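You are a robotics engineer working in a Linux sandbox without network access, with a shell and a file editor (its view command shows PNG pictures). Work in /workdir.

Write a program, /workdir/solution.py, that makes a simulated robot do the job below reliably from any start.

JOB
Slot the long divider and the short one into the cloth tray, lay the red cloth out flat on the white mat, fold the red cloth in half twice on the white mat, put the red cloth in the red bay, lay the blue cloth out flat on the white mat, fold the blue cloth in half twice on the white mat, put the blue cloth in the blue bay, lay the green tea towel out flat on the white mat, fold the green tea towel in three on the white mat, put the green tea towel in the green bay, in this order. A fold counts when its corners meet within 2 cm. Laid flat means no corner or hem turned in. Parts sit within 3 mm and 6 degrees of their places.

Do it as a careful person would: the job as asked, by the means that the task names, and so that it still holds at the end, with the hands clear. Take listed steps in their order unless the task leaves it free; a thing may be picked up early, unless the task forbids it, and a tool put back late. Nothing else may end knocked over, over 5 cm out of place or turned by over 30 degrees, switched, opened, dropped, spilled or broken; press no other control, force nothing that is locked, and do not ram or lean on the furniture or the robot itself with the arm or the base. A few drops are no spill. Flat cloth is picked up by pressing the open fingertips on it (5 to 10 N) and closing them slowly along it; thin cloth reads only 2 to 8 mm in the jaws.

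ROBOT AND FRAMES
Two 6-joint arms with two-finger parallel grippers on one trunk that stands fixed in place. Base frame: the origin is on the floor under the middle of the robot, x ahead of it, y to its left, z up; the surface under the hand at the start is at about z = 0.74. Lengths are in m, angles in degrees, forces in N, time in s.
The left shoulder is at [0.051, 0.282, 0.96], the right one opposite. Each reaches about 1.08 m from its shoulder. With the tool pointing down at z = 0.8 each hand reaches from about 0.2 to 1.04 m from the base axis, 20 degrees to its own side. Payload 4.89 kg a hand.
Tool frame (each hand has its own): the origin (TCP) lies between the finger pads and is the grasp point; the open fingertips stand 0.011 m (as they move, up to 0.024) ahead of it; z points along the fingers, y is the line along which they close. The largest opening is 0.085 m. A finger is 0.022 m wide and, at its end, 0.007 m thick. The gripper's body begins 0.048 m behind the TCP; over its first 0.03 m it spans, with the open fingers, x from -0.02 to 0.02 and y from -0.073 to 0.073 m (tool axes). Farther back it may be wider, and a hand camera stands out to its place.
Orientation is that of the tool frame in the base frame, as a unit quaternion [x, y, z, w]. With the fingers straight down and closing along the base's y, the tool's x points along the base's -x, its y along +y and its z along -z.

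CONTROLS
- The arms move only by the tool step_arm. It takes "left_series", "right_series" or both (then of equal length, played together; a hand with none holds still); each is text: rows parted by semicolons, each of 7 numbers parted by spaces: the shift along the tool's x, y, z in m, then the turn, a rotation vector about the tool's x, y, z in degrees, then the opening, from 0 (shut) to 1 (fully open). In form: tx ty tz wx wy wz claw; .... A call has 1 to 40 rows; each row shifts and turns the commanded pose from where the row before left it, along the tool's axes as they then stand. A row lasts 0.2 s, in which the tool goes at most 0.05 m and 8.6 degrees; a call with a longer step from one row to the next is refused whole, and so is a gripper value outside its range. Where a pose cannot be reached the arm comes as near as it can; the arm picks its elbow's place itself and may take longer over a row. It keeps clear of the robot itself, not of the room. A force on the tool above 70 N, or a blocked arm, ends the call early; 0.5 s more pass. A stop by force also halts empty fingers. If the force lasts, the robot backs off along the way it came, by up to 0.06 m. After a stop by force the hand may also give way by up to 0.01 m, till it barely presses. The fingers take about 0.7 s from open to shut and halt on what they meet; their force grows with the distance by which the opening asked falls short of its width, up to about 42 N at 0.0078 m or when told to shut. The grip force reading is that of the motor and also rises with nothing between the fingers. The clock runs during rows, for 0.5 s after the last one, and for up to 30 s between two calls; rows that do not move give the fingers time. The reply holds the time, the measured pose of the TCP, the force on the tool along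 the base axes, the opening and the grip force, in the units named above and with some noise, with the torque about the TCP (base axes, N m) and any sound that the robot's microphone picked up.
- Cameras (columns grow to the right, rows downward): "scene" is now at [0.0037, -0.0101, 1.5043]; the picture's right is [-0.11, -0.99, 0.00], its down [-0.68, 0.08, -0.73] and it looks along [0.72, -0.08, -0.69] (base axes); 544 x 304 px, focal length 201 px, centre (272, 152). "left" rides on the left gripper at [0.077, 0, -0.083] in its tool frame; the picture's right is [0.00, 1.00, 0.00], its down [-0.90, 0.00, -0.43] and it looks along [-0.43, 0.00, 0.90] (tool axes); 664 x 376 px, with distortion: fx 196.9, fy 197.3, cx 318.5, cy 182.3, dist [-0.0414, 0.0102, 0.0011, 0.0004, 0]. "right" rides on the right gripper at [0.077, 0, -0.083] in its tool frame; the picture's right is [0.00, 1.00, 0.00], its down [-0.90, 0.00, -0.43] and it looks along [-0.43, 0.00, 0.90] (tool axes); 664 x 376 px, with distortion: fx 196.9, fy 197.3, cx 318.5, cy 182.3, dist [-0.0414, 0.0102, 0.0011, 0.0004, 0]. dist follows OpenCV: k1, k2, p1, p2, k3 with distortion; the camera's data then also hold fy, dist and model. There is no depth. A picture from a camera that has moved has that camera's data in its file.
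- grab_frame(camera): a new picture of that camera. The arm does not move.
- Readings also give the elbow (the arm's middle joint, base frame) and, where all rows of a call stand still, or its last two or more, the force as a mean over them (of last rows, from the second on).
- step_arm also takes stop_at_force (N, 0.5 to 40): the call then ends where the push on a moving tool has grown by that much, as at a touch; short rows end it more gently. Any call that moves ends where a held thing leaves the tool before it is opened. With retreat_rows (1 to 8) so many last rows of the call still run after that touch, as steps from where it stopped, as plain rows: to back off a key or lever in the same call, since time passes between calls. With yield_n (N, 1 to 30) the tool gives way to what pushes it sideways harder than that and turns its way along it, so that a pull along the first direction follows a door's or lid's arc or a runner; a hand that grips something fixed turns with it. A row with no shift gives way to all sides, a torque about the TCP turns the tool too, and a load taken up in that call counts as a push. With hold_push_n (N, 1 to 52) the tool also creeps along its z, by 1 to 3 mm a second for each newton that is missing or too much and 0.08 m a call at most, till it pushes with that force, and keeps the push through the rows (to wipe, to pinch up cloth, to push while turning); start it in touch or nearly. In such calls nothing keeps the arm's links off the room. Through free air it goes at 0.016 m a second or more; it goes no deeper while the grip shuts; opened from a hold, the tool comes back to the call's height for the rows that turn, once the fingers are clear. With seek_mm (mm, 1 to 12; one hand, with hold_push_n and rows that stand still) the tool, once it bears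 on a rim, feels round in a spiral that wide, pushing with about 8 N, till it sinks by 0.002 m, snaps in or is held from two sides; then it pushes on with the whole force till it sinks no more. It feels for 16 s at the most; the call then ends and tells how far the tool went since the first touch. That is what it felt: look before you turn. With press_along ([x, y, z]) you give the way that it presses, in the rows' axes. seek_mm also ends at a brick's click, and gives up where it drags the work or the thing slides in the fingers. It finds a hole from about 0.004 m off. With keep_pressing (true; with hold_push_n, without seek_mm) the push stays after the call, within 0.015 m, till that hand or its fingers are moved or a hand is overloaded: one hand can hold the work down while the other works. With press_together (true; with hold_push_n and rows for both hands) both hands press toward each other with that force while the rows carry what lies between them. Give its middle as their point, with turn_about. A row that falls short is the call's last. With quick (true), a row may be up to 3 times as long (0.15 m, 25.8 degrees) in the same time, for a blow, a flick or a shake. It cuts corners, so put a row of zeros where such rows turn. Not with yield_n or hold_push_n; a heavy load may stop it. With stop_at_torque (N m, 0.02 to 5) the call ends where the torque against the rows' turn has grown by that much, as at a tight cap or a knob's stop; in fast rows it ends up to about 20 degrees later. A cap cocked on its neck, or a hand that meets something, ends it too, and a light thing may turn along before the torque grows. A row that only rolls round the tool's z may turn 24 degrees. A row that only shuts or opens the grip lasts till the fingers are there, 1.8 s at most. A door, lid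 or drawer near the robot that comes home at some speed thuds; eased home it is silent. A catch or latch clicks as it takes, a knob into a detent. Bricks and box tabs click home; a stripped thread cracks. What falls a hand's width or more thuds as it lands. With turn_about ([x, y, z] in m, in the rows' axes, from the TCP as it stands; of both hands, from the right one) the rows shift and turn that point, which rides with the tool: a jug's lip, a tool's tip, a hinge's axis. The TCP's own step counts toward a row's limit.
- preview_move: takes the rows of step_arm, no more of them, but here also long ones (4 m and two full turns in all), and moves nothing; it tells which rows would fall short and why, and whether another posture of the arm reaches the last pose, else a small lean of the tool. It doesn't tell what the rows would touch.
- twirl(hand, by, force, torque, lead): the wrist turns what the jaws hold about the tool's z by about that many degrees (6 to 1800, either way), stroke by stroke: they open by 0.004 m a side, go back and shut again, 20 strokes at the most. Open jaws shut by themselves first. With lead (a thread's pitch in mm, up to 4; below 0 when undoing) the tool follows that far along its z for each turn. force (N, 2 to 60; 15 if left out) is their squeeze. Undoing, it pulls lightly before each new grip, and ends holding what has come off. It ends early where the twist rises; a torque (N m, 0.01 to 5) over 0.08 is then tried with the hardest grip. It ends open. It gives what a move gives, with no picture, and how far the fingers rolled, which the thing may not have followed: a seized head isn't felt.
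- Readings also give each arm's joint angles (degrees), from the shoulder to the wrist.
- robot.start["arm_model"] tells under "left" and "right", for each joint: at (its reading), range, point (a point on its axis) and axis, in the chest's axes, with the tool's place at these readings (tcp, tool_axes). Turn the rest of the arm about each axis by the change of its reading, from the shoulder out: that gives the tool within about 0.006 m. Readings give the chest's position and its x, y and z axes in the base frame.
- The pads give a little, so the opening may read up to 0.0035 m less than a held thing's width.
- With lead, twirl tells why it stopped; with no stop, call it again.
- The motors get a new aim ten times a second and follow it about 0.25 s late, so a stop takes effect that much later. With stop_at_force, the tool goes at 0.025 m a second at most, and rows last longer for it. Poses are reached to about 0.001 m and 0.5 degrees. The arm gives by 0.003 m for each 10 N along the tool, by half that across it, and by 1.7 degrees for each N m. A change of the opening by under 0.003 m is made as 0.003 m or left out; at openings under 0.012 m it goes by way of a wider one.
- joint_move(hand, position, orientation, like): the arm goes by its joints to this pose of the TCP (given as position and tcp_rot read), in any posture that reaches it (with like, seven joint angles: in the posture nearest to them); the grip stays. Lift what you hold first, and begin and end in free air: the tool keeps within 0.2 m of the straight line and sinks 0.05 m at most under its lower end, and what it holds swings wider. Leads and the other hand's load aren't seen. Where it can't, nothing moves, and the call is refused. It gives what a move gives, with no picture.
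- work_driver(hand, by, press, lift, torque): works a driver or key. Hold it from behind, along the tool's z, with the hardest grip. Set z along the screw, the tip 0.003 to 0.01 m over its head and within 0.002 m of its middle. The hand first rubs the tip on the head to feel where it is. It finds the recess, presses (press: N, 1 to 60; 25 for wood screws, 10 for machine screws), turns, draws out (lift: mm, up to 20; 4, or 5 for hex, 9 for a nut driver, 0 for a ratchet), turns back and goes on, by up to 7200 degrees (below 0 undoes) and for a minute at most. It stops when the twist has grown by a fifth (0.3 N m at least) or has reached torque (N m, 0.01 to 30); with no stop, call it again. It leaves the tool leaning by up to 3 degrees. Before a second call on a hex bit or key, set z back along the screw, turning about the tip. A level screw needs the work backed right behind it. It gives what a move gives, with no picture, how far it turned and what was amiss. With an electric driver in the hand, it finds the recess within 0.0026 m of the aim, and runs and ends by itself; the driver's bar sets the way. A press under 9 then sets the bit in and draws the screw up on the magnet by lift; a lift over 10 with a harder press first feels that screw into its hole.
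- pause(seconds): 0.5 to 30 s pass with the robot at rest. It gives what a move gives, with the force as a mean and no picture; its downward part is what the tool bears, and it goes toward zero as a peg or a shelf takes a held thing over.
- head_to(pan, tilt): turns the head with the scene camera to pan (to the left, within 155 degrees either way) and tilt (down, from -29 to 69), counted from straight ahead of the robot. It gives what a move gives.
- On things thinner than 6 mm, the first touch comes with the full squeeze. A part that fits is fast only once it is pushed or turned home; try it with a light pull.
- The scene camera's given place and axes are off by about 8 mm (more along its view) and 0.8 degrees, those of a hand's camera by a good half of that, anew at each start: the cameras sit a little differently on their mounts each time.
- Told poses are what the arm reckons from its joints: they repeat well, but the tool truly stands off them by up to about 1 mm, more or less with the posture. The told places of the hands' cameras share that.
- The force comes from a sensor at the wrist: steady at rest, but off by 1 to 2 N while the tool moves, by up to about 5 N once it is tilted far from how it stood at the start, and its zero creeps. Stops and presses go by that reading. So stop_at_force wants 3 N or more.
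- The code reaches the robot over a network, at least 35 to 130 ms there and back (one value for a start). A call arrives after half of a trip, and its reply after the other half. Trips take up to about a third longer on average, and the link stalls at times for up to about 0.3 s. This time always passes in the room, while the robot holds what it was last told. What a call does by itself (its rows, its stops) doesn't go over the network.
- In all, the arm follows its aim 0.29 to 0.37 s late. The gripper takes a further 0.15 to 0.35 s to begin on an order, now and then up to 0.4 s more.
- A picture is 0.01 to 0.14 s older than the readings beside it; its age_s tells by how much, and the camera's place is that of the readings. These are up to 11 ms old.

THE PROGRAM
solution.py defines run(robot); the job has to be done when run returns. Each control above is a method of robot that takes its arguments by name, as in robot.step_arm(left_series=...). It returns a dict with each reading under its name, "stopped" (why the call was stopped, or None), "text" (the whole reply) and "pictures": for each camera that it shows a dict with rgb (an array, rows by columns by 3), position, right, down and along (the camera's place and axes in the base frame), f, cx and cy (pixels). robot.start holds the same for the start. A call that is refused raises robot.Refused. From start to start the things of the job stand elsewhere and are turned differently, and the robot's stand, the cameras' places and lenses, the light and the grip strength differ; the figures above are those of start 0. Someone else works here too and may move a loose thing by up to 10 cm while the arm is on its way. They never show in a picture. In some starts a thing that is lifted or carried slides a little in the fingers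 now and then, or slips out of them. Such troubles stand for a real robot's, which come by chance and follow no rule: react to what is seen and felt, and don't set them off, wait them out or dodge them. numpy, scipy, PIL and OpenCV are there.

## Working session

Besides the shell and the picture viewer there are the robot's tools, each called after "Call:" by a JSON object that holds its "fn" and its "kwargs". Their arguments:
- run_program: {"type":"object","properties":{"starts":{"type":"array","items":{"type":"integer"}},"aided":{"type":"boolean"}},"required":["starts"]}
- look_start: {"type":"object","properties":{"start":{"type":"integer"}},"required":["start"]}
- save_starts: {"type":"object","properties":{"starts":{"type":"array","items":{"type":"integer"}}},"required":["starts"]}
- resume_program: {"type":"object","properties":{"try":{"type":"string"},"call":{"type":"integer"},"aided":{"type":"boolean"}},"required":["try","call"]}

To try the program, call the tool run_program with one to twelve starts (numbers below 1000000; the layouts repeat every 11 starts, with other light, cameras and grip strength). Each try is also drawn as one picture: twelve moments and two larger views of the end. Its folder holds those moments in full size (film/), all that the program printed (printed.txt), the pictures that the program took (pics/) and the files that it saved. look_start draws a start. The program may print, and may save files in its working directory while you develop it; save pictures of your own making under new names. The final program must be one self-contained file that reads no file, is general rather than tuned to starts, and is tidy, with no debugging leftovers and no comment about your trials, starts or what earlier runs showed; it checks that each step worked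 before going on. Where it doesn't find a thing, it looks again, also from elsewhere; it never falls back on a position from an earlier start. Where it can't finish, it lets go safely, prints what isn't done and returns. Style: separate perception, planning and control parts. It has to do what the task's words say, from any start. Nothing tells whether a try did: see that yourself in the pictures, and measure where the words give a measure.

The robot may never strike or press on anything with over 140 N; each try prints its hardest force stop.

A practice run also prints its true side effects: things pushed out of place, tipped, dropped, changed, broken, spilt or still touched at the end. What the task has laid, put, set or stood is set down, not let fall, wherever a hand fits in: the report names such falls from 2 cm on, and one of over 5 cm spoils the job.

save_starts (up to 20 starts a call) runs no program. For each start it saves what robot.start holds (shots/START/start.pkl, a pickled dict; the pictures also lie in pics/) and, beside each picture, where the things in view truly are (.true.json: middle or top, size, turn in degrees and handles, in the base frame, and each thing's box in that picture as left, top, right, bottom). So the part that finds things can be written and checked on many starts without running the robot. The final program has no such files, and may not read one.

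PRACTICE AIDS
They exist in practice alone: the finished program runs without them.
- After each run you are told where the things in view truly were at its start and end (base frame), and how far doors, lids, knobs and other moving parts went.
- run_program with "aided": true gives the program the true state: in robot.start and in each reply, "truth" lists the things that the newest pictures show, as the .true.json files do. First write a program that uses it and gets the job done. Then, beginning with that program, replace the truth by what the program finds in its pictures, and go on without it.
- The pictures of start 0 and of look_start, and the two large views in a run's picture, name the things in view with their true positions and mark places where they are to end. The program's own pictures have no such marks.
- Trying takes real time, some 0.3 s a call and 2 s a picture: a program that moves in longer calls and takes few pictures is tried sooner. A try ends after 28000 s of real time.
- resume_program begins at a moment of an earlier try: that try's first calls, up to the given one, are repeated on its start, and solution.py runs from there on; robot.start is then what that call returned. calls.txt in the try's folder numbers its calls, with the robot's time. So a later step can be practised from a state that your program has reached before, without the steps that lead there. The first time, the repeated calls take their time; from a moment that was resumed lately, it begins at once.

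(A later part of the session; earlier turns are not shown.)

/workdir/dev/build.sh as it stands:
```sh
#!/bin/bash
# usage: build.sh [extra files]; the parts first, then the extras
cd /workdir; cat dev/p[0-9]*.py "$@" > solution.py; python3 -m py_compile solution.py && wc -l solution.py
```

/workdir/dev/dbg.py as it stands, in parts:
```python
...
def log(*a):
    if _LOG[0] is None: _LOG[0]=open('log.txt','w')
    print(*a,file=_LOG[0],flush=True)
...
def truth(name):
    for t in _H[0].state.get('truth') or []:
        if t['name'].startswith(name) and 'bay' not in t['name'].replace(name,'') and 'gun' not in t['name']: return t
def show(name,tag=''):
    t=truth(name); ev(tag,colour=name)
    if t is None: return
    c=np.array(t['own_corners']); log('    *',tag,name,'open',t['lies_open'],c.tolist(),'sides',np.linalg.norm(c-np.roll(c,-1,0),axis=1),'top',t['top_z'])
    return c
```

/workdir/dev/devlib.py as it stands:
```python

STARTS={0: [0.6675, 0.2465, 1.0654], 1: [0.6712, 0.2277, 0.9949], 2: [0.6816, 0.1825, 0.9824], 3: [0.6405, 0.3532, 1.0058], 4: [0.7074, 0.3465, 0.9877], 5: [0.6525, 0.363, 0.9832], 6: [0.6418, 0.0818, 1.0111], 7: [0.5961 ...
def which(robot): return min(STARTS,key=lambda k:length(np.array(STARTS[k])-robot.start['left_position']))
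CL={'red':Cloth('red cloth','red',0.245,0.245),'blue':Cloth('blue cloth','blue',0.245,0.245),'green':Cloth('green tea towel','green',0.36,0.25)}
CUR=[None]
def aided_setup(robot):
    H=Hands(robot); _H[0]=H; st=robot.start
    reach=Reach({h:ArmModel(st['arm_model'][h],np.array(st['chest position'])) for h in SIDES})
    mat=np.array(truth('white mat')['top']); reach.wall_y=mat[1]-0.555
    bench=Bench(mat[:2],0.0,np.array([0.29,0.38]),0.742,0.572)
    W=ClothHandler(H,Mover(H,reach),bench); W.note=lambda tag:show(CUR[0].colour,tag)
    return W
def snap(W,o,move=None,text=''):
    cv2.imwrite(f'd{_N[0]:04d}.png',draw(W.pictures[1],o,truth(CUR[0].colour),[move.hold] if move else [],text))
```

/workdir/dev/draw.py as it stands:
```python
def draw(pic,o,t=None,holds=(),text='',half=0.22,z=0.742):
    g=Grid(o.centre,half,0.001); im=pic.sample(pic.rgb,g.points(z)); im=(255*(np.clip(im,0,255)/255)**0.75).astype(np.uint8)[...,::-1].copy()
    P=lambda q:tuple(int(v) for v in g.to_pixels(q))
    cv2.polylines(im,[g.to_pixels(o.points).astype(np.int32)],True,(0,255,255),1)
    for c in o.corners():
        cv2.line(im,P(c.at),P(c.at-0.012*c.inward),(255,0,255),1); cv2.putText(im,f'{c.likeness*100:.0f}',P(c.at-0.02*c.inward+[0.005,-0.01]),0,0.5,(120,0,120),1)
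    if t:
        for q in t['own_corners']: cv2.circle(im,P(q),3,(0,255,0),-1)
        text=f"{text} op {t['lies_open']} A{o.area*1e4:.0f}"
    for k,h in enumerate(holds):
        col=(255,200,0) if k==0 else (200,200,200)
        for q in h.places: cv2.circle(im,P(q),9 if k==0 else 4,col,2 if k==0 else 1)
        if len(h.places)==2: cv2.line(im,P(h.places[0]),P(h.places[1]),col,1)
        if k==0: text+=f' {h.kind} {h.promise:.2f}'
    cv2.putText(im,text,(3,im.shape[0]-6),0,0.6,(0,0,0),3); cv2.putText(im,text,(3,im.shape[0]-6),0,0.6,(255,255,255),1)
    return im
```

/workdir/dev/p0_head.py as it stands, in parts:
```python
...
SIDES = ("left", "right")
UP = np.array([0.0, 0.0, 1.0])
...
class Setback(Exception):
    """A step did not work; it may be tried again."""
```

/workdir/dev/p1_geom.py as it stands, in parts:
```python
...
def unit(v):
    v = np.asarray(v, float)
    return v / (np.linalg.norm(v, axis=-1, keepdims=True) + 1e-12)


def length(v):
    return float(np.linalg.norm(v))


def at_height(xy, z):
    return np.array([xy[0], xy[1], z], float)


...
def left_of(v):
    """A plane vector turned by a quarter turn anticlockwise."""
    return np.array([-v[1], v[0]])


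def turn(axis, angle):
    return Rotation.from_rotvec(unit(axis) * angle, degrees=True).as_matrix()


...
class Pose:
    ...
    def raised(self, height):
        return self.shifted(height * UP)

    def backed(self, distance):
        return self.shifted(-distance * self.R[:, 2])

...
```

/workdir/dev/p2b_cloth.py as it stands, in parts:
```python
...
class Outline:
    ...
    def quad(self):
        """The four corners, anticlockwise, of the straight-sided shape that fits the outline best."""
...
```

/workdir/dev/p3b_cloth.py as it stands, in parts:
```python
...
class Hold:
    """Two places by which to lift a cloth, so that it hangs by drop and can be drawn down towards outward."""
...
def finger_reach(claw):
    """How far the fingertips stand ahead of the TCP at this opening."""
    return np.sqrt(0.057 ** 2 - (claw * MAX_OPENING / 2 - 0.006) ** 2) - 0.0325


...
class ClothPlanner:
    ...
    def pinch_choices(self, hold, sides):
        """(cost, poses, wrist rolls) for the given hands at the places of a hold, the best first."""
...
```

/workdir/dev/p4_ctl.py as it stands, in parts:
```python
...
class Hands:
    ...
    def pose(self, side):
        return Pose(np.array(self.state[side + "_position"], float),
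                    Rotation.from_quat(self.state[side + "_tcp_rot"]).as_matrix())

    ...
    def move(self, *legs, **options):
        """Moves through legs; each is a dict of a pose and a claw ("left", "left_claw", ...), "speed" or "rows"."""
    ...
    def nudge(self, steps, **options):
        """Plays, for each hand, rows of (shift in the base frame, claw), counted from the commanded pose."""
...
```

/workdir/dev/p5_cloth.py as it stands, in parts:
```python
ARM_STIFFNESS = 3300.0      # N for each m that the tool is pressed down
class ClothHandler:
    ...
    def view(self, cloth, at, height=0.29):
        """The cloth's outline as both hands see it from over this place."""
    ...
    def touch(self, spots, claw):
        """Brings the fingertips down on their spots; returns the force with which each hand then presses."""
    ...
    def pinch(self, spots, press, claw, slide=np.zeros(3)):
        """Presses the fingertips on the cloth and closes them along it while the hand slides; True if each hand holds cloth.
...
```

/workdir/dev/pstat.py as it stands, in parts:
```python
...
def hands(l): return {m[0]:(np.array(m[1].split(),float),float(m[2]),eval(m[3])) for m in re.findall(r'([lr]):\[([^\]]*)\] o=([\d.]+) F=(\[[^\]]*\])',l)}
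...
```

```bash
cd /workdir; cat > dev/xf.py <<'E'
def corners(C): return np.array(truth(C.colour)['own_corners'])
def tip_pose(tip,R,claw=0.0): return Pose(tip-finger_reach(claw)*R[:,2],R)
def spots_for(W,hold):
    ch=[c for sides in itertools.permutations(SIDES,len(hold.places)) for c in W.planner.pinch_choices(hold,sides)[:1]]
    if not ch: raise Setback('no pose')
    return min(ch,key=lambda c:c[0])[1]
def spread_log(C,tag):
    c=corners(C); show(C.colour,tag); log('      rel',((c-c.mean(0))*1000).round().astype(int).tolist(),'max',round(max(length((a-b)[:2]) for a in c for b in c)*1000))
def look(W,sides):
    for s in sides: W.hands.look(s)
def drape(W,C,spots,d,hang,end,roll,drag=0.05,low=0.008,pics=True):
    """lift the held ridge, then lay it down drawing along d so that the middle of the hands ends at end"""
    H=W.hands; z=W.bench.mat_z; d=at_height(d,0)
    tips={s:at_height((p.p+finger_reach(0)*p.R[:,2])[:2],z) for s,p in spots.items()}; mid=np.mean(list(tips.values()),axis=0); end=at_height(end,z)
    def at(m,h,r): return {s:tip_pose(m+tips[s]-mid+h*UP,turn(np.cross(UP,d),r)@spots[s].R) for s in spots}
    H.move(dict(at(mid,hang+0.02,0),speed=0.15),dict(rows=1)); spread_log(C,'hang')
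    if pics: look(W,spots)
    start=end-d*(hang+drag)
    H.move(dict(at(start,hang+0.02,0),speed=0.15),dict(at(start+d*0.015,hang-0.003,roll*0.3),speed=0.1),dict(at(start+d*(0.04+drag),hang-0.04,roll*0.6),speed=0.12),dict(at(end,low,roll),speed=0.12),dict(rows=1))
    spread_log(C,'laid')
    if pics: look(W,spots)
    H.move({s+'_claw':0.15 for s in spots},dict({s:H.pose(s).backed(0.035).raised(0.004) for s in spots},speed=0.1),{s:H.pose(s).backed(0.04).raised(0.07) for s in spots})
    spread_log(C,'released')
def iron(W,C,places,d,press=3,claw=0.0,layers=1):
    H=W.hands
    spots=spots_for(W,Hold('crease',places,unit(d),0.1,layers=layers,claw=claw)); push=W.touch(spots,claw)
    n=max(1,int(length(d)/0.006))
    H.nudge({s:[((push[s]-press)/ARM_STIFFNESS*UP,claw),(0*UP,claw)]+[(at_height(d/n,0),claw)]*n+[(0*UP,claw)] for s in spots})
    H.move({s:H.pose(s).raised(0.05) for s in spots}); show(C.colour,'ironed')
E
cat > dev/x10.py <<'E'
def run(robot):
  try:
    W=aided_setup(robot); H=W.hands; C=CUR[0]=CL['red']; c=corners(C)[:,:2]; show('red','start'); work=c.mean(0)
    o=np.argsort(c[:,0]); near=o[:2][np.argsort(c[o[:2],1])]; far=o[2:][np.argsort(c[o[2:],1])]
    v=unit(c[near[1]]-c[near[0]]); u=unit(c[far].mean(0)-c[near].mean(0))
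    iron(W,C,(c[near[0]]+0.012*u+0.012*v,c[near[1]]+0.012*u-0.012*v),-0.002*u)
    snap(W,W.view(C,work),None,'ironed'); c=corners(C)[:,:2]
    m=(c[near]+c[far])/2; w=unit(m[1]-m[0])
    spots=spots_for(W,Hold('crease',(m[0]+0.018*w,m[1]-0.018*w),left_of(w),0.12,claw=0.4))
    W.pinch(spots,6,0.4); look(W,spots)
    drape(W,C,spots,-u,0.105,m.mean(0)-0.05*u,50)
    o=W.view(C,work); snap(W,o,None,'f1'); c=corners(C)[:,:2]
    q=o.quad(); mids=(q+np.roll(q,-1,0))/2; a,b=mids[np.argmin(mids[:,0])],mids[np.argmax(mids[:,0])]; w=unit(b-a); cm=c.mean(0); a=a+left_of(w)*((cm-a)@left_of(w)); b=b+left_of(w)*((cm-b)@left_of(w))
    p=(a+b)/2+0.015*w
    spots=spots_for(W,Hold('crease',(p,),left_of(w),0.12,layers=2,claw=0.45))
    W.pinch(spots,7,0.45); look(W,spots); s=list(spots)[0]; d=left_of(w)*(1 if s=='left' else -1)
    drape(W,C,spots,d,0.105,p+0.05*d,50)
    o=W.view(C,work); snap(W,o,None,'f2')
  except Exception: log(traceback.format_exc())
  log('real',time.time()-_T0)
E
dev/build.sh dev/dbg.py dev/draw.py dev/devlib.py dev/xf.py dev/x10.py; python3 dev/fake.py 4 /tmp/flat; grep -v '^\[' /tmp/fk/log.txt | cut -c1-100 | tail -8
```

```text
1306 solution.py
      rel [[120, 126, 0], [-123, 115, 1], [-116, -124, 0], [119, -116, 0]] max 344
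    * hang red open 0.95 [[0.857, 0.108, 0.743], [0.614, 0.097, 0.744], [0.621, -0.142, 0.743], [0.8
      rel [[120, 126, 0], [-123, 115, 1], [-116, -124, 0], [119, -116, 0]] max 344
    * laid red open 0.95 [[0.857, 0.108, 0.743], [0.614, 0.097, 0.744], [0.621, -0.142, 0.743], [0.8
      rel [[120, 126, 0], [-123, 115, 1], [-116, -124, 0], [119, -116, 0]] max 344
    * released red open 0.95 [[0.857, 0.108, 0.743], [0.614, 0.097, 0.744], [0.621, -0.142, 0.743], 
      rel [[120, 126, 0], [-123, 115, 1], [-116, -124, 0], [119, -116, 0]] max 344
real 0.9705362319946289
```

Call:
{"fn": "resume_program", "kwargs": {"try": "013_start8", "call": 74, "aided": true}}

```text
start 8: the program ran to its end; ended at 230 s after 35 calls; force stops 0; side effects: none; picture: runs/014_start8/film.png
truly, at the start (base frame, m): long divider middle [1.109, 0.263, 0.765], turned -86.0 degrees; short divider middle [0.933, 0.28, 0.771], turned -90.0 degrees; red cloth middle [0.724, 0.215, 0.757], its own corners [[0.718, 0.293, 0.741], [0.666, 0.246, 0.746], [0.695, 0.102, 0.743], [0.747, 0.192, 0.786]], 32% lying open; white mat top [0.74, -0.03, 0.742], turned -90.0 degrees; red bay top [0.692, -0.32, 0.744], turned -90.0 degrees; blue cloth middle [0.834, 0.261, 0.757], its own corners [[0.847, 0.238, 0.741], [0.799, 0.185, 0.75], [0.886, 0.293, 0.766], [0.883, 0.297, 0.741]], 18% lying open; blue bay top [0.692, -0.48, 0.744], turned -90.0 degrees; green tea towel middle [0.651, 0.398, 0.754], its own corners [[0.726, 0.495, 0.741], [0.696, 0.396, 0.741], [0.686, 0.339, 0.741], [0.591, 0.402, 0.741]], 31% lying open; green bay top [0.851, -0.4, 0.744], turned -90.0 degrees
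truly, at the end (base frame, m): long divider middle [1.109, 0.263, 0.765], turned -86.0 degrees; short divider middle [0.933, 0.28, 0.771], turned -90.0 degrees; red cloth middle [0.747, -0.019, 0.747], its own corners [[0.801, 0.042, 0.758], [0.8, 0.042, 0.749], [0.813, 0.029, 0.744], [0.797, 0.041, 0.757]], 28% lying open; white mat top [0.74, -0.03, 0.742], turned -90.0 degrees; red bay top [0.692, -0.32, 0.744], turned -90.0 degrees; blue cloth middle [0.834, 0.261, 0.757], its own corners [[0.847, 0.238, 0.741], [0.799, 0.185, 0.75], [0.885, 0.293, 0.765], [0.883, 0.297, 0.741]], 18% lying open; blue bay top [0.692, -0.48, 0.744], turned -90.0 degrees; green tea towel middle [0.651, 0.398, 0.754], its own corners [[0.726, 0.495, 0.741], [0.696, 0.396, 0.741], [0.686, 0.339, 0.741], [0.591, 0.402, 0.741]], 31% lying open; green bay top [0.851, -0.4, 0.744], turned -90.0 degrees; cloth tray middle [0.77, -0.4, 0.757], turned -90.0 degrees; divider stand middle [0.955, 0.28, 0.751], turned -90.0 degrees
```

```bash
cd /workdir; cut -c1-220 runs/014_start8/log.txt; ls runs/014_start8
```

```text
    * start red open 0.98 [[0.633, 0.1, 0.743], [0.629, -0.139, 0.747], [0.865, -0.145, 0.751], [0.862, 0.101, 0.743]] sides [0.239 0.236 0.246 0.229] top 0.753
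[1] step_arm  4s t=178.4 l:[0.644 0.088 0.778] o=0.0 F=[-0.3, 0.3, 0.5] r:[ 0.641 -0.127  0.779] o=0.0 F=[0.9, -0.3, 0.1]  
[2] step_arm  3s t=180.2 l:[0.645 0.088 0.767] o=0.0 F=[-0.5, 0.0, 3.3] r:[ 0.641 -0.127  0.767] o=0.0 F=[-0.4, -0.5, 3.0]  
[3] step_arm  3s t=181.7 l:[0.643 0.088 0.767] o=0.0 F=[0.9, 0.5, 4.0] r:[ 0.64  -0.127  0.767] o=0.0 F=[1.2, -0.5, 3.0]  
[4] step_arm  2s t=182.8 l:[0.642 0.088 0.816] o=0.0 F=[-0.2, -0.3, -0.3] r:[ 0.639 -0.127  0.816] o=0.0 F=[0.7, -0.1, -0.2]  
    * ironed red open 0.98 [[0.624, 0.099, 0.743], [0.626, -0.14, 0.747], [0.865, -0.145, 0.751], [0.862, 0.102, 0.743]] sides [0.239 0.239 0.247 0.238] top 0.752
[5] step_arm  2s t=186.3 l:[0.748 0.114 1.032] o=0.0851 F=[-0.6, 0.0, -0.5] r:[ 0.747 -0.155  1.032] o=0.0851 F=[0.3, 0.0, -0.7]  
[6] grab_frame left 1s t=186.3  
[7] grab_frame right 1s t=186.3  
[8] step_arm  3s t=191.2 l:[0.742 0.083 0.778] o=0.0343 F=[0.3, -0.1, 0.5] r:[ 0.746 -0.124  0.778] o=0.0343 F=[0.4, -0.1, 0.1]  
[9] step_arm  2s t=192.9 l:[0.743 0.082 0.767] o=0.0343 F=[-0.5, 0.0, 4.7] r:[ 0.746 -0.124  0.767] o=0.0343 F=[0.3, 0.4, 3.2]  
[10] step_arm  5s t=195.6 l:[0.743 0.082 0.768] o=0.0023 F=[0.1, -0.1, 0.9] r:[ 0.745 -0.125  0.768] o=0.002 F=[0.8, -0.8, 1.0]  
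[11] grab_frame right 2s t=195.6  
[12] grab_frame left 1s t=195.6  
[13] step_arm  6s t=197.7 l:[0.742 0.083 0.89 ] o=0.0023 F=[-0.2, -0.1, -0.4] r:[ 0.746 -0.124  0.891] o=0.002 F=[0.8, 0.5, -0.1]  
    * hang red open 0.08 [[0.738, 0.101, 0.758], [0.742, -0.141, 0.758], [0.753, -0.147, 0.758], [0.739, 0.098, 0.761]] sides [0.242 0.013 0.245 0.004] top 0.879
      rel [[-5, 123, -1], [-1, -119, -1], [10, -125, -1], [-4, 120, 2]] max 248
[14] grab_frame right 1s t=197.7  
[15] grab_frame left 1s t=197.7  
[16] step_arm  12s t=201.6 l:[0.675 0.083 0.765] o=0.0023 F=[0.0, 1.0, -0.5] r:[ 0.676 -0.123  0.765] o=0.002 F=[1.4, -1.0, 1.3]  
    * laid red open 0.51 [[0.798, 0.102, 0.752], [0.802, -0.139, 0.747], [0.801, -0.145, 0.755], [0.801, 0.101, 0.753]] sides [0.241 0.01  0.246 0.003] top 0.757
      rel [[-3, 122, 0], [1, -119, -5], [0, -125, 3], [0, 121, 1]] max 247
[17] grab_frame right 2s t=201.6  
[18] grab_frame left 1s t=201.6  
[19] step_arm  4s t=203.9 l:[0.644 0.083 0.86 ] o=0.0125 F=[-0.2, 1.0, -1.4] r:[ 0.646 -0.123  0.861] o=0.0132 F=[1.3, -0.4, 1.1]  
    * released red open 0.52 [[0.798, 0.101, 0.752], [0.803, -0.139, 0.747], [0.802, -0.145, 0.755], [0.802, 0.101, 0.752]] sides [0.24  0.01  0.246 0.004] top 0.756
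      rel [[-3, 122, 0], [2, -119, -5], [1, -124, 3], [1, 122, 0]] max 246
[20] step_arm  2s t=208.0 l:[0.747 0.114 1.033] o=0.0851 F=[-0.3, -0.1, -0.5] r:[ 0.746 -0.154  1.032] o=0.0851 F=[0.6, 0.1, 0.1]  
[21] grab_frame left 1s t=208.0  
[22] grab_frame right 1s t=208.0  
[23] step_arm  2s t=211.1 l:[0.481 0.36  1.019] o=0.0851 F=[0.4, 0.0, 0.2]  
[24] step_arm  2s t=214.4 r:[ 0.754 -0.02   0.778] o=0.038 F=[0.3, -0.6, 0.2]  
[25] step_arm  3s t=216.3 r:[ 0.753 -0.021  0.767] o=0.038 F=[0.5, 0.6, 2.7]  
[26] step_arm  8s t=219.0 r:[ 0.753 -0.021  0.768] o=0.0036 F=[0.4, -0.1, 0.9]  
[27] grab_frame right 1s t=219.0  
[28] step_arm  10s t=221.0 r:[ 0.753 -0.021  0.891] o=0.0036 F=[0.3, -0.6, -0.5]  
    * hang red open 0.07 [[0.796, -0.011, 0.754], [0.798, -0.03, 0.755], [0.807, -0.041, 0.76], [0.796, -0.009, 0.756]] sides [0.019 0.015 0.034 0.003] top 0.879
      rel [[-3, 12, -2], [-1, -7, -1], [8, -18, 4], [-3, 14, 0]] max 34
[29] grab_frame right 1s t=221.0  
[30] step_arm  19s t=224.8 r:[ 0.754 -0.09   0.765] o=0.0033 F=[-0.1, 0.0, -0.3]  
    * laid red open 0.27 [[0.801, 0.041, 0.759], [0.8, 0.041, 0.75], [0.813, 0.029, 0.744], [0.797, 0.041, 0.757]] sides [0.009 0.019 0.024 0.004] top 0.763
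      rel [[-2, 3, 6], [-3, 3, -3], [10, -9, -9], [-6, 3, 4]] max 20
[31] grab_frame right 3s t=224.8  
[32] step_arm  5s t=227.0 r:[ 0.753 -0.12   0.862] o=0.0135 F=[0.2, 0.0, 0.2]  
    * released red open 0.28 [[0.801, 0.042, 0.758], [0.8, 0.042, 0.749], [0.813, 0.029, 0.744], [0.797, 0.041, 0.757]] sides [0.009 0.019 0.024 0.004] top 0.763
      rel [[-2, 4, 6], [-3, 4, -3], [10, -9, -8], [-6, 3, 5]] max 20
[33] step_arm  2s t=230.1 l:[0.747 0.114 1.031] o=0.0851 F=[-0.5, 0.3, 0.1] r:[ 0.748 -0.155  1.032] o=0.0851 F=[0.1, 0.2, -0.1]  
[34] grab_frame left 1s t=230.1  
[35] grab_frame right 1s t=230.1  
real 395.6968774795532
calls.txt
d0007.png
d0022.png
d0035.png
events.pkl
film
film.png
g0006_left.pkl
g0006_left.png
g0007_right.pkl
g0007_right.png
g0011_right.pkl
g0011_right.png
g0012_left.pkl
g0012_left.png
g0014_right.pkl
g0014_right.png
g0015_left.pkl
g0015_left.png
g0017_right.pkl
g0017_right.png
g0018_left.pkl
g0018_left.png
g0021_left.pkl
g0021_left.png
g0022_right.pkl
g0022_right.png
g0027_right.pkl
g0027_right.png
g0029_right.pkl
g0029_right.png
g0031_right.pkl
g0031_right.png
g0034_left.pkl
g0034_left.png
g0035_right.pkl
g0035_right.png
log.txt
pics
printed.txt
solution.py
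```

```bash
cd /workdir; ls; ls dev; wc -l dev/*.py; cat dev/build.sh; cat dev/p0_head.py dev/p1_geom.py
```

```text
__pycache__
dev
pics
runs
shots
solution.py
start0
v
base0.py
build.sh
dbg.py
devlib.py
draw.py
fake.py
kin.py
load.py
mont.py
p0_head.py
p1_geom.py
p2_cam.py
p2b_cloth.py
p2c_bench.py
p3_plan.py
p3b_cloth.py
p4_ctl.py
p4b_mover.py
p5_cloth.py
pstat.py
rows.py
seq.py
sum.sh
t1.py
t2.py
x10.py
x2.py
x3.py
x4.py
x5.py
x6.py
x7.py
x8.py
x9.py
xf.py
    60 dev/base0.py
    40 dev/dbg.py
    14 dev/devlib.py
    16 dev/draw.py
    29 dev/fake.py
    28 dev/kin.py
    36 dev/load.py
    12 dev/mont.py
    21 dev/p0_head.py
   136 dev/p1_geom.py
    86 dev/p2_cam.py
   160 dev/p2b_cloth.py
   139 dev/p2c_bench.py
   106 dev/p3_plan.py
   261 dev/p3b_cloth.py
    91 dev/p4_ctl.py
    60 dev/p4b_mover.py
   127 dev/p5_cloth.py
    26 dev/pstat.py
     7 dev/rows.py
     9 dev/seq.py
    33 dev/t1.py
    14 dev/t2.py
    20 dev/x10.py
    33 dev/x2.py
    22 dev/x3.py
   144 dev/x4.py
    53 dev/x5.py
    26 dev/x6.py
    46 dev/x7.py
    68 dev/x8.py
    99 dev/x9.py
    29 dev/xf.py
  2051 total
#!/bin/bash
# usage: build.sh [extra files]; the parts first, then the extras
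cd /workdir; cat dev/p[0-9]*.py "$@" > solution.py; python3 -m py_compile solution.py && wc -l solution.py
"""Slots two dividers into a tray, then spreads, folds and stows three cloths with a two-armed robot.

The file has five parts: geometry, perception, planning, control and the job itself.
Lengths are in metres and angles in degrees, in the robot's base frame.
"""
import itertools
from dataclasses import dataclass

import cv2
import numpy as np
from scipy import ndimage, optimize
from scipy.spatial.transform import Rotation

SIDES = ("left", "right")
UP = np.array([0.0, 0.0, 1.0])
MAX_OPENING = 0.085


class Setback(Exception):
    """A step did not work; it may be tried again."""


# ======================================================================================
# Geometry
# ======================================================================================

def unit(v):
    v = np.asarray(v, float)
    return v / (np.linalg.norm(v, axis=-1, keepdims=True) + 1e-12)


def length(v):
    return float(np.linalg.norm(v))


def at_height(xy, z):
    return np.array([xy[0], xy[1], z], float)


def heading(angle):
    """The level unit vector at this angle from the base's x axis."""
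    return np.array([np.cos(np.radians(angle)), np.sin(np.radians(angle)), 0.0])


def bearing(v):
    return float(np.degrees(np.arctan2(v[1], v[0])))


def wrap(angle, period=360.0):
    return (angle + period / 2) % period - period / 2


def left_of(v):
    """A plane vector turned by a quarter turn anticlockwise."""
    return np.array([-v[1], v[0]])


def turn(axis, angle):
    return Rotation.from_rotvec(unit(axis) * angle, degrees=True).as_matrix()


def tool_down(yaw=0.0, pitch=0.0, roll=0.0):
    """Fingers down with the camera behind them as seen along yaw; pitch swings the fingers ahead, roll to the left."""
    return Rotation.from_euler("ZYX", [yaw, -pitch, roll], degrees=True).as_matrix() @ np.diag([-1.0, 1.0, -1.0])


@dataclass
class Pose:
    p: np.ndarray
    R: np.ndarray

    def __matmul__(self, other):
        if isinstance(other, Pose):
            return Pose(self.p + self.R @ other.p, self.R @ other.R)
        return np.asarray(other, float) @ self.R.T + self.p

    def inverse(self):
        return Pose(-self.R.T @ self.p, self.R.T)

    def shifted(self, shift):
        return Pose(self.p + shift, self.R)

    def raised(self, height):
        return self.shifted(height * UP)

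    def backed(self, distance):
        return self.shifted(-distance * self.R[:, 2])

    def angle_to(self, other):
        return float(np.degrees(np.arccos(np.clip((np.trace(self.R.T @ other.R) - 1) / 2, -1, 1))))

    def towards(self, other, share):
        spin = Rotation.from_matrix(self.R.T @ other.R).as_rotvec()
        return Pose(self.p + share * (other.p - self.p), self.R @ Rotation.from_rotvec(share * spin).as_matrix())


@dataclass
class Posture:
    """How an arm stands: the reach it has to spare, its wrist angles and a hull of balls round its links."""
    slack: float
    wrist_bend: float
    wrist_roll: float
    balls: np.ndarray
    radii: np.ndarray


class ArmModel:
    """Closed-form posture of a six-joint arm with three parallel middle axes, elbow up."""

    HAND_BALLS = np.array([[0, 0, -0.25, 0.048], [0, 0, -0.20, 0.045], [0, 0, -0.15, 0.045], [0, 0, -0.10, 0.042],
                           [0.075, 0, -0.10, 0.03], [0, 0.035, -0.055, 0.025], [0, -0.035, -0.055, 0.025],
                           [0, 0, -0.01, 0.02]])

    def __init__(self, model, chest):
        points, axes = np.array(model["point"]) + chest, np.array(model["axis"])
        across = unit(axes[1])

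        def in_plane(v):
            return length(v - across * (v @ across))

        self.base = points[0]
        self.upper = in_plane(points[3] - points[1])
        self.fore = in_plane(points[4] - points[3])
        self.offset = float((points[5] - self.base) @ across)
        self.wrist = abs(float((points[6] - points[5]) @ axes[5]))
        self.hand = abs(float((np.array(model["tcp"]) + chest - points[5]) @ axes[6]))

    def posture(self, pose):
        axis = pose.R[:, 2]
        centre = pose.p - self.hand * axis
        out = (centre - self.base)[:2]
        swing = np.arctan2(out[1], out[0]) - np.arcsin(np.clip(self.offset / max(length(out), 1e-6), -1, 1))
        ahead = np.array([np.cos(swing), np.sin(swing), 0.0])
        across = np.array([-ahead[1], ahead[0], 0.0])
        link = np.cross(axis, across)
        bend = float(np.degrees(np.arcsin(min(1.0, length(link)))))
        link = unit(link)
        knuckle = centre - self.wrist * link
        forearm_end = knuckle - self.offset * across
        r, z = (forearm_end - self.base) @ ahead, forearm_end[2] - self.base[2]
        span = np.hypot(r, z)
        lift = np.arctan2(z, r) + np.arccos(
            np.clip((self.upper ** 2 + span ** 2 - self.fore ** 2) / (2 * self.upper * span), -1, 1))
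        elbow = self.base + self.upper * (np.cos(lift) * ahead + np.sin(lift) * UP)
        roll = np.degrees(np.arctan2(np.cross(link, pose.R[:, 0]) @ axis, -link @ pose.R[:, 0]))
        balls = np.vstack([np.linspace(self.base, elbow, 5) + self.offset * across,
                           np.linspace(elbow, forearm_end, 6), knuckle, pose @ self.HAND_BALLS[:, :3]])
        radii = np.r_[[0.075] * 5, 0.075, [0.05] * 4, 0.068, 0.06, self.HAND_BALLS[:, 3]]
        slack = min(self.upper + self.fore - span, span - 0.22)
        return Posture(float(slack), bend, float(roll), balls, radii)


def gap_between(a, b):
    """The free distance between two arms' postures."""
    apart = np.linalg.norm(a.balls[:, None] - b.balls[None], axis=2)
    return float((apart - a.radii[:, None] - b.radii[None]).min())
```

```bash
cd /workdir; cat dev/p2_cam.py dev/p2b_cloth.py
```

```text
# ======================================================================================
# Perception
# ======================================================================================

def white_balanced(rgb):
    """The picture scaled so that the whitest of its bright surfaces reads 200 in each channel."""
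    coarse = cv2.blur(rgb, (7, 7))[::3, ::3].reshape(-1, 3).astype(float)
    bright = coarse[coarse.min(axis=1) >= 0.78 * np.percentile(coarse.min(axis=1), 97)]
    coolness = bright[:, 2] / (bright[:, 0] + 1)
    plain = coolness <= 1.2 * np.percentile(coolness, 25)
    white = np.median(bright[plain & (coolness >= np.percentile(coolness[plain], 80))], axis=0)
    return (rgb * (200 / np.maximum(white, 20))).astype(np.float32)


class Picture:
    """A picture with its camera model; mount corrects the told place of the camera in its own axes."""

    def __init__(self, data, mount=None):
        self.rgb = white_balanced(np.asarray(data["rgb"]))
        axes = np.array([data["right"], data["down"], data["along"]], float).T
        self.told = Pose(np.array(data["position"], float), Rotation.from_matrix(axes).as_matrix())
        self.pose = self.told if mount is None else self.told @ mount
        self.focal = np.array([data["f"], data.get("fy", data["f"])], float)
        self.centre = np.array([data["cx"], data["cy"]], float)
        self.dist = np.array(data.get("dist", [0.0] * 5), float)

    def _distort(self, q):
        k1, k2, p1, p2, k3 = self.dist
        x, y = q[..., 0], q[..., 1]
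        r2 = np.minimum(x * x + y * y, 5.0)
        gain = 1 + r2 * (k1 + r2 * (k2 + r2 * k3))
        return np.stack([x * gain + 2 * p1 * x * y + p2 * (r2 + 2 * x * x),
                         y * gain + p1 * (r2 + 2 * y * y) + 2 * p2 * x * y], -1)

    def project(self, points, pose=None):
        pose = pose or self.pose
        local = (np.asarray(points, float) - pose.p) @ pose.R
        return self._distort(local[..., :2] / np.maximum(local[..., 2:], 1e-4)) * self.focal + self.centre

    def rays(self, pixels):
        seen = (np.asarray(pixels, float) - self.centre) / self.focal
        q = seen.copy()
        for _ in range(12):
            q += seen - self._distort(q)
        return unit(np.concatenate([q, np.ones_like(q[..., :1])], -1)) @ self.pose.R.T

    def on_plane(self, pixels, z):
        rays = self.rays(pixels)
        return self.pose.p + rays * ((z - self.pose.p[2]) / np.minimum(rays[..., 2:], -1e-3))

    def sample(self, image, points, outside=0.0):
        """The values of an image of this picture's size where these points (rows by columns by 3) show."""
        px = self.project(points).astype(np.float32)
        return cv2.remap(image.astype(np.float32), px[..., 0], px[..., 1], cv2.INTER_LINEAR,
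                         borderMode=cv2.BORDER_CONSTANT, borderValue=(outside,) * 4)


class Grid:
    """A square raster on a level plane; rows run along x and columns along y."""

    def __init__(self, centre, half, cell):
        self.cell = cell
        self.count = int(round(2 * half / cell))
        self.origin = np.asarray(centre[:2], float) - half

    def points(self, z):
        x, y = np.meshgrid(np.arange(self.count), np.arange(self.count), indexing="ij")
        return np.stack([self.origin[0] + x * self.cell, self.origin[1] + y * self.cell, np.full(x.shape, z)], -1)

    def to_world(self, pixels):
        return self.origin + np.asarray(pixels, float)[..., ::-1] * self.cell

    def to_pixels(self, xy):
        return ((np.asarray(xy, float)[..., :2] - self.origin) / self.cell)[..., ::-1]


def colour_score(rgb, colour):
    """How strongly each pixel of a white-balanced picture shows red, green or blue; above 1 it counts as that colour."""
    r, g, b = np.moveaxis(cv2.GaussianBlur(rgb, (0, 0), 0.7), -1, 0)
    if colour == "red":
        return (r - np.maximum(g, b) - 1.5 * np.maximum(g - b - 0.06 * r, 0)) / (8 + 0.24 * np.minimum(r, 95))
    if colour == "green":
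        return (g - np.maximum(r, 0.5 * (r + b)) - 2 * np.maximum(b - g, 0)) / (4 + 0.14 * np.minimum(g, 70))
    return (b - 0.5 * (r + g) - 2 * np.maximum(g - b, 0)) / (6 + 0.15 * np.minimum(b, 90))


# --- Cloth ---------------------------------------------------------------------------

FREE_ROWS = 195     # a hand's picture shows no part of its own open gripper above this row


def unhidden(picture):
    """Where a hand's picture is not covered by its own black gripper."""
    bright = cv2.GaussianBlur(picture.rgb.max(axis=2), (0, 0), 1.0)
    tinted = np.maximum.reduce([colour_score(picture.rgb, c) for c in ("red", "green", "blue")]) > 1
    hidden = (bright < 110) & ~tinted
    hidden[:FREE_ROWS] = False
    hidden = cv2.morphologyEx(hidden.astype(np.uint8), cv2.MORPH_OPEN, np.ones((5, 5), np.uint8))
    return cv2.dilate(hidden, np.ones((7, 7), np.uint8)) == 0


def colour_map(pictures, colour, grid, z):
    """The colour's score on a level plane: the least of the pictures that show a place, 0 where none does."""
    points = grid.points(z)
    scores = [np.where(p.sample(unhidden(p), points) > 0.99, p.sample(colour_score(p.rgb, colour), points), np.inf)
              for p in pictures]
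    score = np.min(scores, axis=0)
    return np.where(np.isfinite(score), score, 0.0), np.isfinite(score)


@dataclass
class Edge:
    """A straight stretch of an outline, by its first and last index."""
    first: int
    last: int
    middle: np.ndarray
    along: np.ndarray


@dataclass
class Corner:
    """Where two edges of an outline meet; arms holds the points along which it runs on smoothly, behind and ahead."""
    at: np.ndarray
    inward: np.ndarray
    angle: float
    bluntness: float
    arms: tuple

    @property
    def likeness(self):
        """From 0 to 1, how much it looks like one of the cloth's own corners lying open."""
        shorter = min(length(arm[-1] - self.at) for arm in self.arms)
        return float(np.exp(-((self.angle - 90) / 24) ** 2) * np.interp(self.bluntness, [0.004, 0.016], [1, 0.2])
                     * np.interp(shorter, [0.025, 0.08], [0.5, 1]))


class Outline:
    """The outline of a cloth seen from above, as points 1 mm apart that run anticlockwise."""

    def __init__(self, mask, grid, whole):
        self.mask, self.grid, self.whole = mask, grid, whole
        contour = max(cv2.findContours(mask.astype(np.uint8), cv2.RETR_EXTERNAL, cv2.CHAIN_APPROX_NONE)[0], key=len)
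        points = ndimage.gaussian_filter1d(grid.to_world(contour[:, 0]), 1.5, axis=0, mode="wrap")
        if cv2.contourArea(points.astype(np.float32), oriented=True) < 0:
            points = points[::-1]
        points = np.vstack([points, points[:1]])
        run = np.r_[0, np.cumsum(np.linalg.norm(np.diff(points, axis=0), axis=1))]
        marks = np.arange(0, run[-1], 0.001)
        self.points = np.stack([np.interp(marks, run, points[:, k]) for k in (0, 1)], -1)
        self.area = float(mask.sum()) * grid.cell ** 2
        self.centre = grid.to_world(np.argwhere(mask).mean(axis=0)[::-1])

    def stretch(self, first, last):
        """The points from one index to another, going round."""
        count = len(self.points)
        return self.points[np.arange(first, first + (last - first) % count + 1) % count]

    def covers(self, xy):
        px = np.clip(np.round(self.grid.to_pixels(xy)).astype(int), 0, self.grid.count - 1)
        return self.mask[px[..., 1], px[..., 0]]

    def edges(self):
        knots = cv2.approxPolyDP((self.points * 1000).astype(np.float32), 4.0, True)[:, 0] / 1000
        knots = sorted(int(np.argmin(np.linalg.norm(self.points - k, axis=1))) for k in knots)
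        found = []
        for first, last in zip(knots, np.roll(knots, -1)):
            part = self.stretch(first, last)
            if len(part) >= 24:
                part = part[len(part) // 8:-len(part) // 8]
                along = np.linalg.svd(part - part.mean(axis=0), full_matrices=False)[2][0]
                found.append(Edge(first, int(last), part.mean(axis=0), along * np.sign(along @ (part[-1] - part[0]))))
        return found

    def corners(self):
        edges, count = self.edges(), len(self.points)

        def joint(k):
            a, b = edges[k % len(edges)], edges[(k + 1) % len(edges)]
            return wrap(bearing(b.along) - bearing(a.along)), (b.first - a.last) % count

        def smooth(k):
            return abs(joint(k)[0]) < 24 and joint(k)[1] < 24

        found = []
        for k, (a, b) in enumerate(zip(edges, edges[1:] + edges[:1])):
            bend, gap = joint(k)
            if not 45 < bend < 160 or gap > 60:
                continue
            back = next((n for n in range(len(edges)) if not smooth(k - 1 - n)), 0)
            on = next((n for n in range(len(edges)) if not smooth(k + 1 + n)), 0)
            apex = a.middle + a.along * ((b.middle - a.middle) @ left_of(b.along)) / (a.along @ left_of(b.along))
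            miss = np.linalg.norm(self.points - apex, axis=1).min()
            arms = (self.stretch(edges[(k - back) % len(edges)].first, a.last)[::-1],
                    self.stretch(b.first, edges[(k + 1 + on) % len(edges)].last))
            inward = unit(b.along - a.along)
            found.append(Corner(apex + inward * max(0.0, miss - 0.004), inward, 180 - bend, float(miss), arms))
        return found

    def quad(self):
        """The four corners, anticlockwise, of the straight-sided shape that fits the outline best."""
        corners = cv2.boxPoints(cv2.minAreaRect(self.points.astype(np.float32) * 1000)).astype(float) / 1000
        if cv2.contourArea(corners.astype(np.float32), oriented=True) < 0:
            corners = corners[::-1]
        for _ in range(2):
            along = unit(np.roll(corners, -1, axis=0) - corners)
            nearest = np.argmin([abs((self.points - c) @ left_of(u)) for c, u in zip(corners, along)], axis=0)
            lines = []
            for k in range(4):
                part = self.points[nearest == k]
                part = part[len(part) // 10:] if len(part) > 10 else corners[[k, (k + 1) % 4]]
                fit = cv2.fitLine((part * 1000).astype(np.float32), cv2.DIST_HUBER, 0, 0.01, 0.01)[:, 0].astype(float)
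                lines.append((fit[2:] / 1000, fit[:2] if abs(fit[:2] @ along[k]) > 0.9 else along[k]))
            corners = np.array([p + u * ((q - p) @ left_of(v)) / (u @ left_of(v))
                                for (p, u), (q, v) in zip(lines[-1:] + lines[:-1], lines)])
        return corners

    def ends(self):
        """The two points that lie farthest apart."""
        hull = cv2.convexHull(self.points.astype(np.float32))[:, 0].astype(float)
        apart = np.linalg.norm(hull[:, None] - hull[None], axis=2)
        return hull[list(np.unravel_index(apart.argmax(), apart.shape))]


def find_outline(pictures, colour, near, z, shun=None):
    """The largest patch of this colour around a place, leaving out the places that shun tells; None if there is none."""
    grid = Grid(near, 0.3, 0.001)
    score, seen = colour_map(pictures, colour, grid, z)
    mask = score > 1
    if shun is not None:
        mask &= ~shun(grid.points(z))
    mask = cv2.morphologyEx(mask.astype(np.uint8), cv2.MORPH_CLOSE, np.ones((3, 3), np.uint8))
    labels, count = ndimage.label(ndimage.binary_fill_holes(mask))
    if count == 0:
        return None
    index = np.arange(1, count + 1)
    areas = ndimage.sum(mask, labels, index) * grid.cell ** 2
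    away = np.linalg.norm(np.array(ndimage.center_of_mass(labels > 0, labels, index)) - grid.count / 2, axis=1) * grid.cell
    best = int(np.argmax(areas * np.exp(-(away / 0.2) ** 2)))
    if areas[best] < 0.003:
        return None
    mask = labels == best + 1
    seen[[0, -1]] = seen[:, [0, -1]] = False
    rim = cv2.dilate(mask.astype(np.uint8), np.ones((5, 5), np.uint8)) > 0
    return Outline(mask, grid, whole=(rim & ~mask & ~seen).sum() < 25)
```

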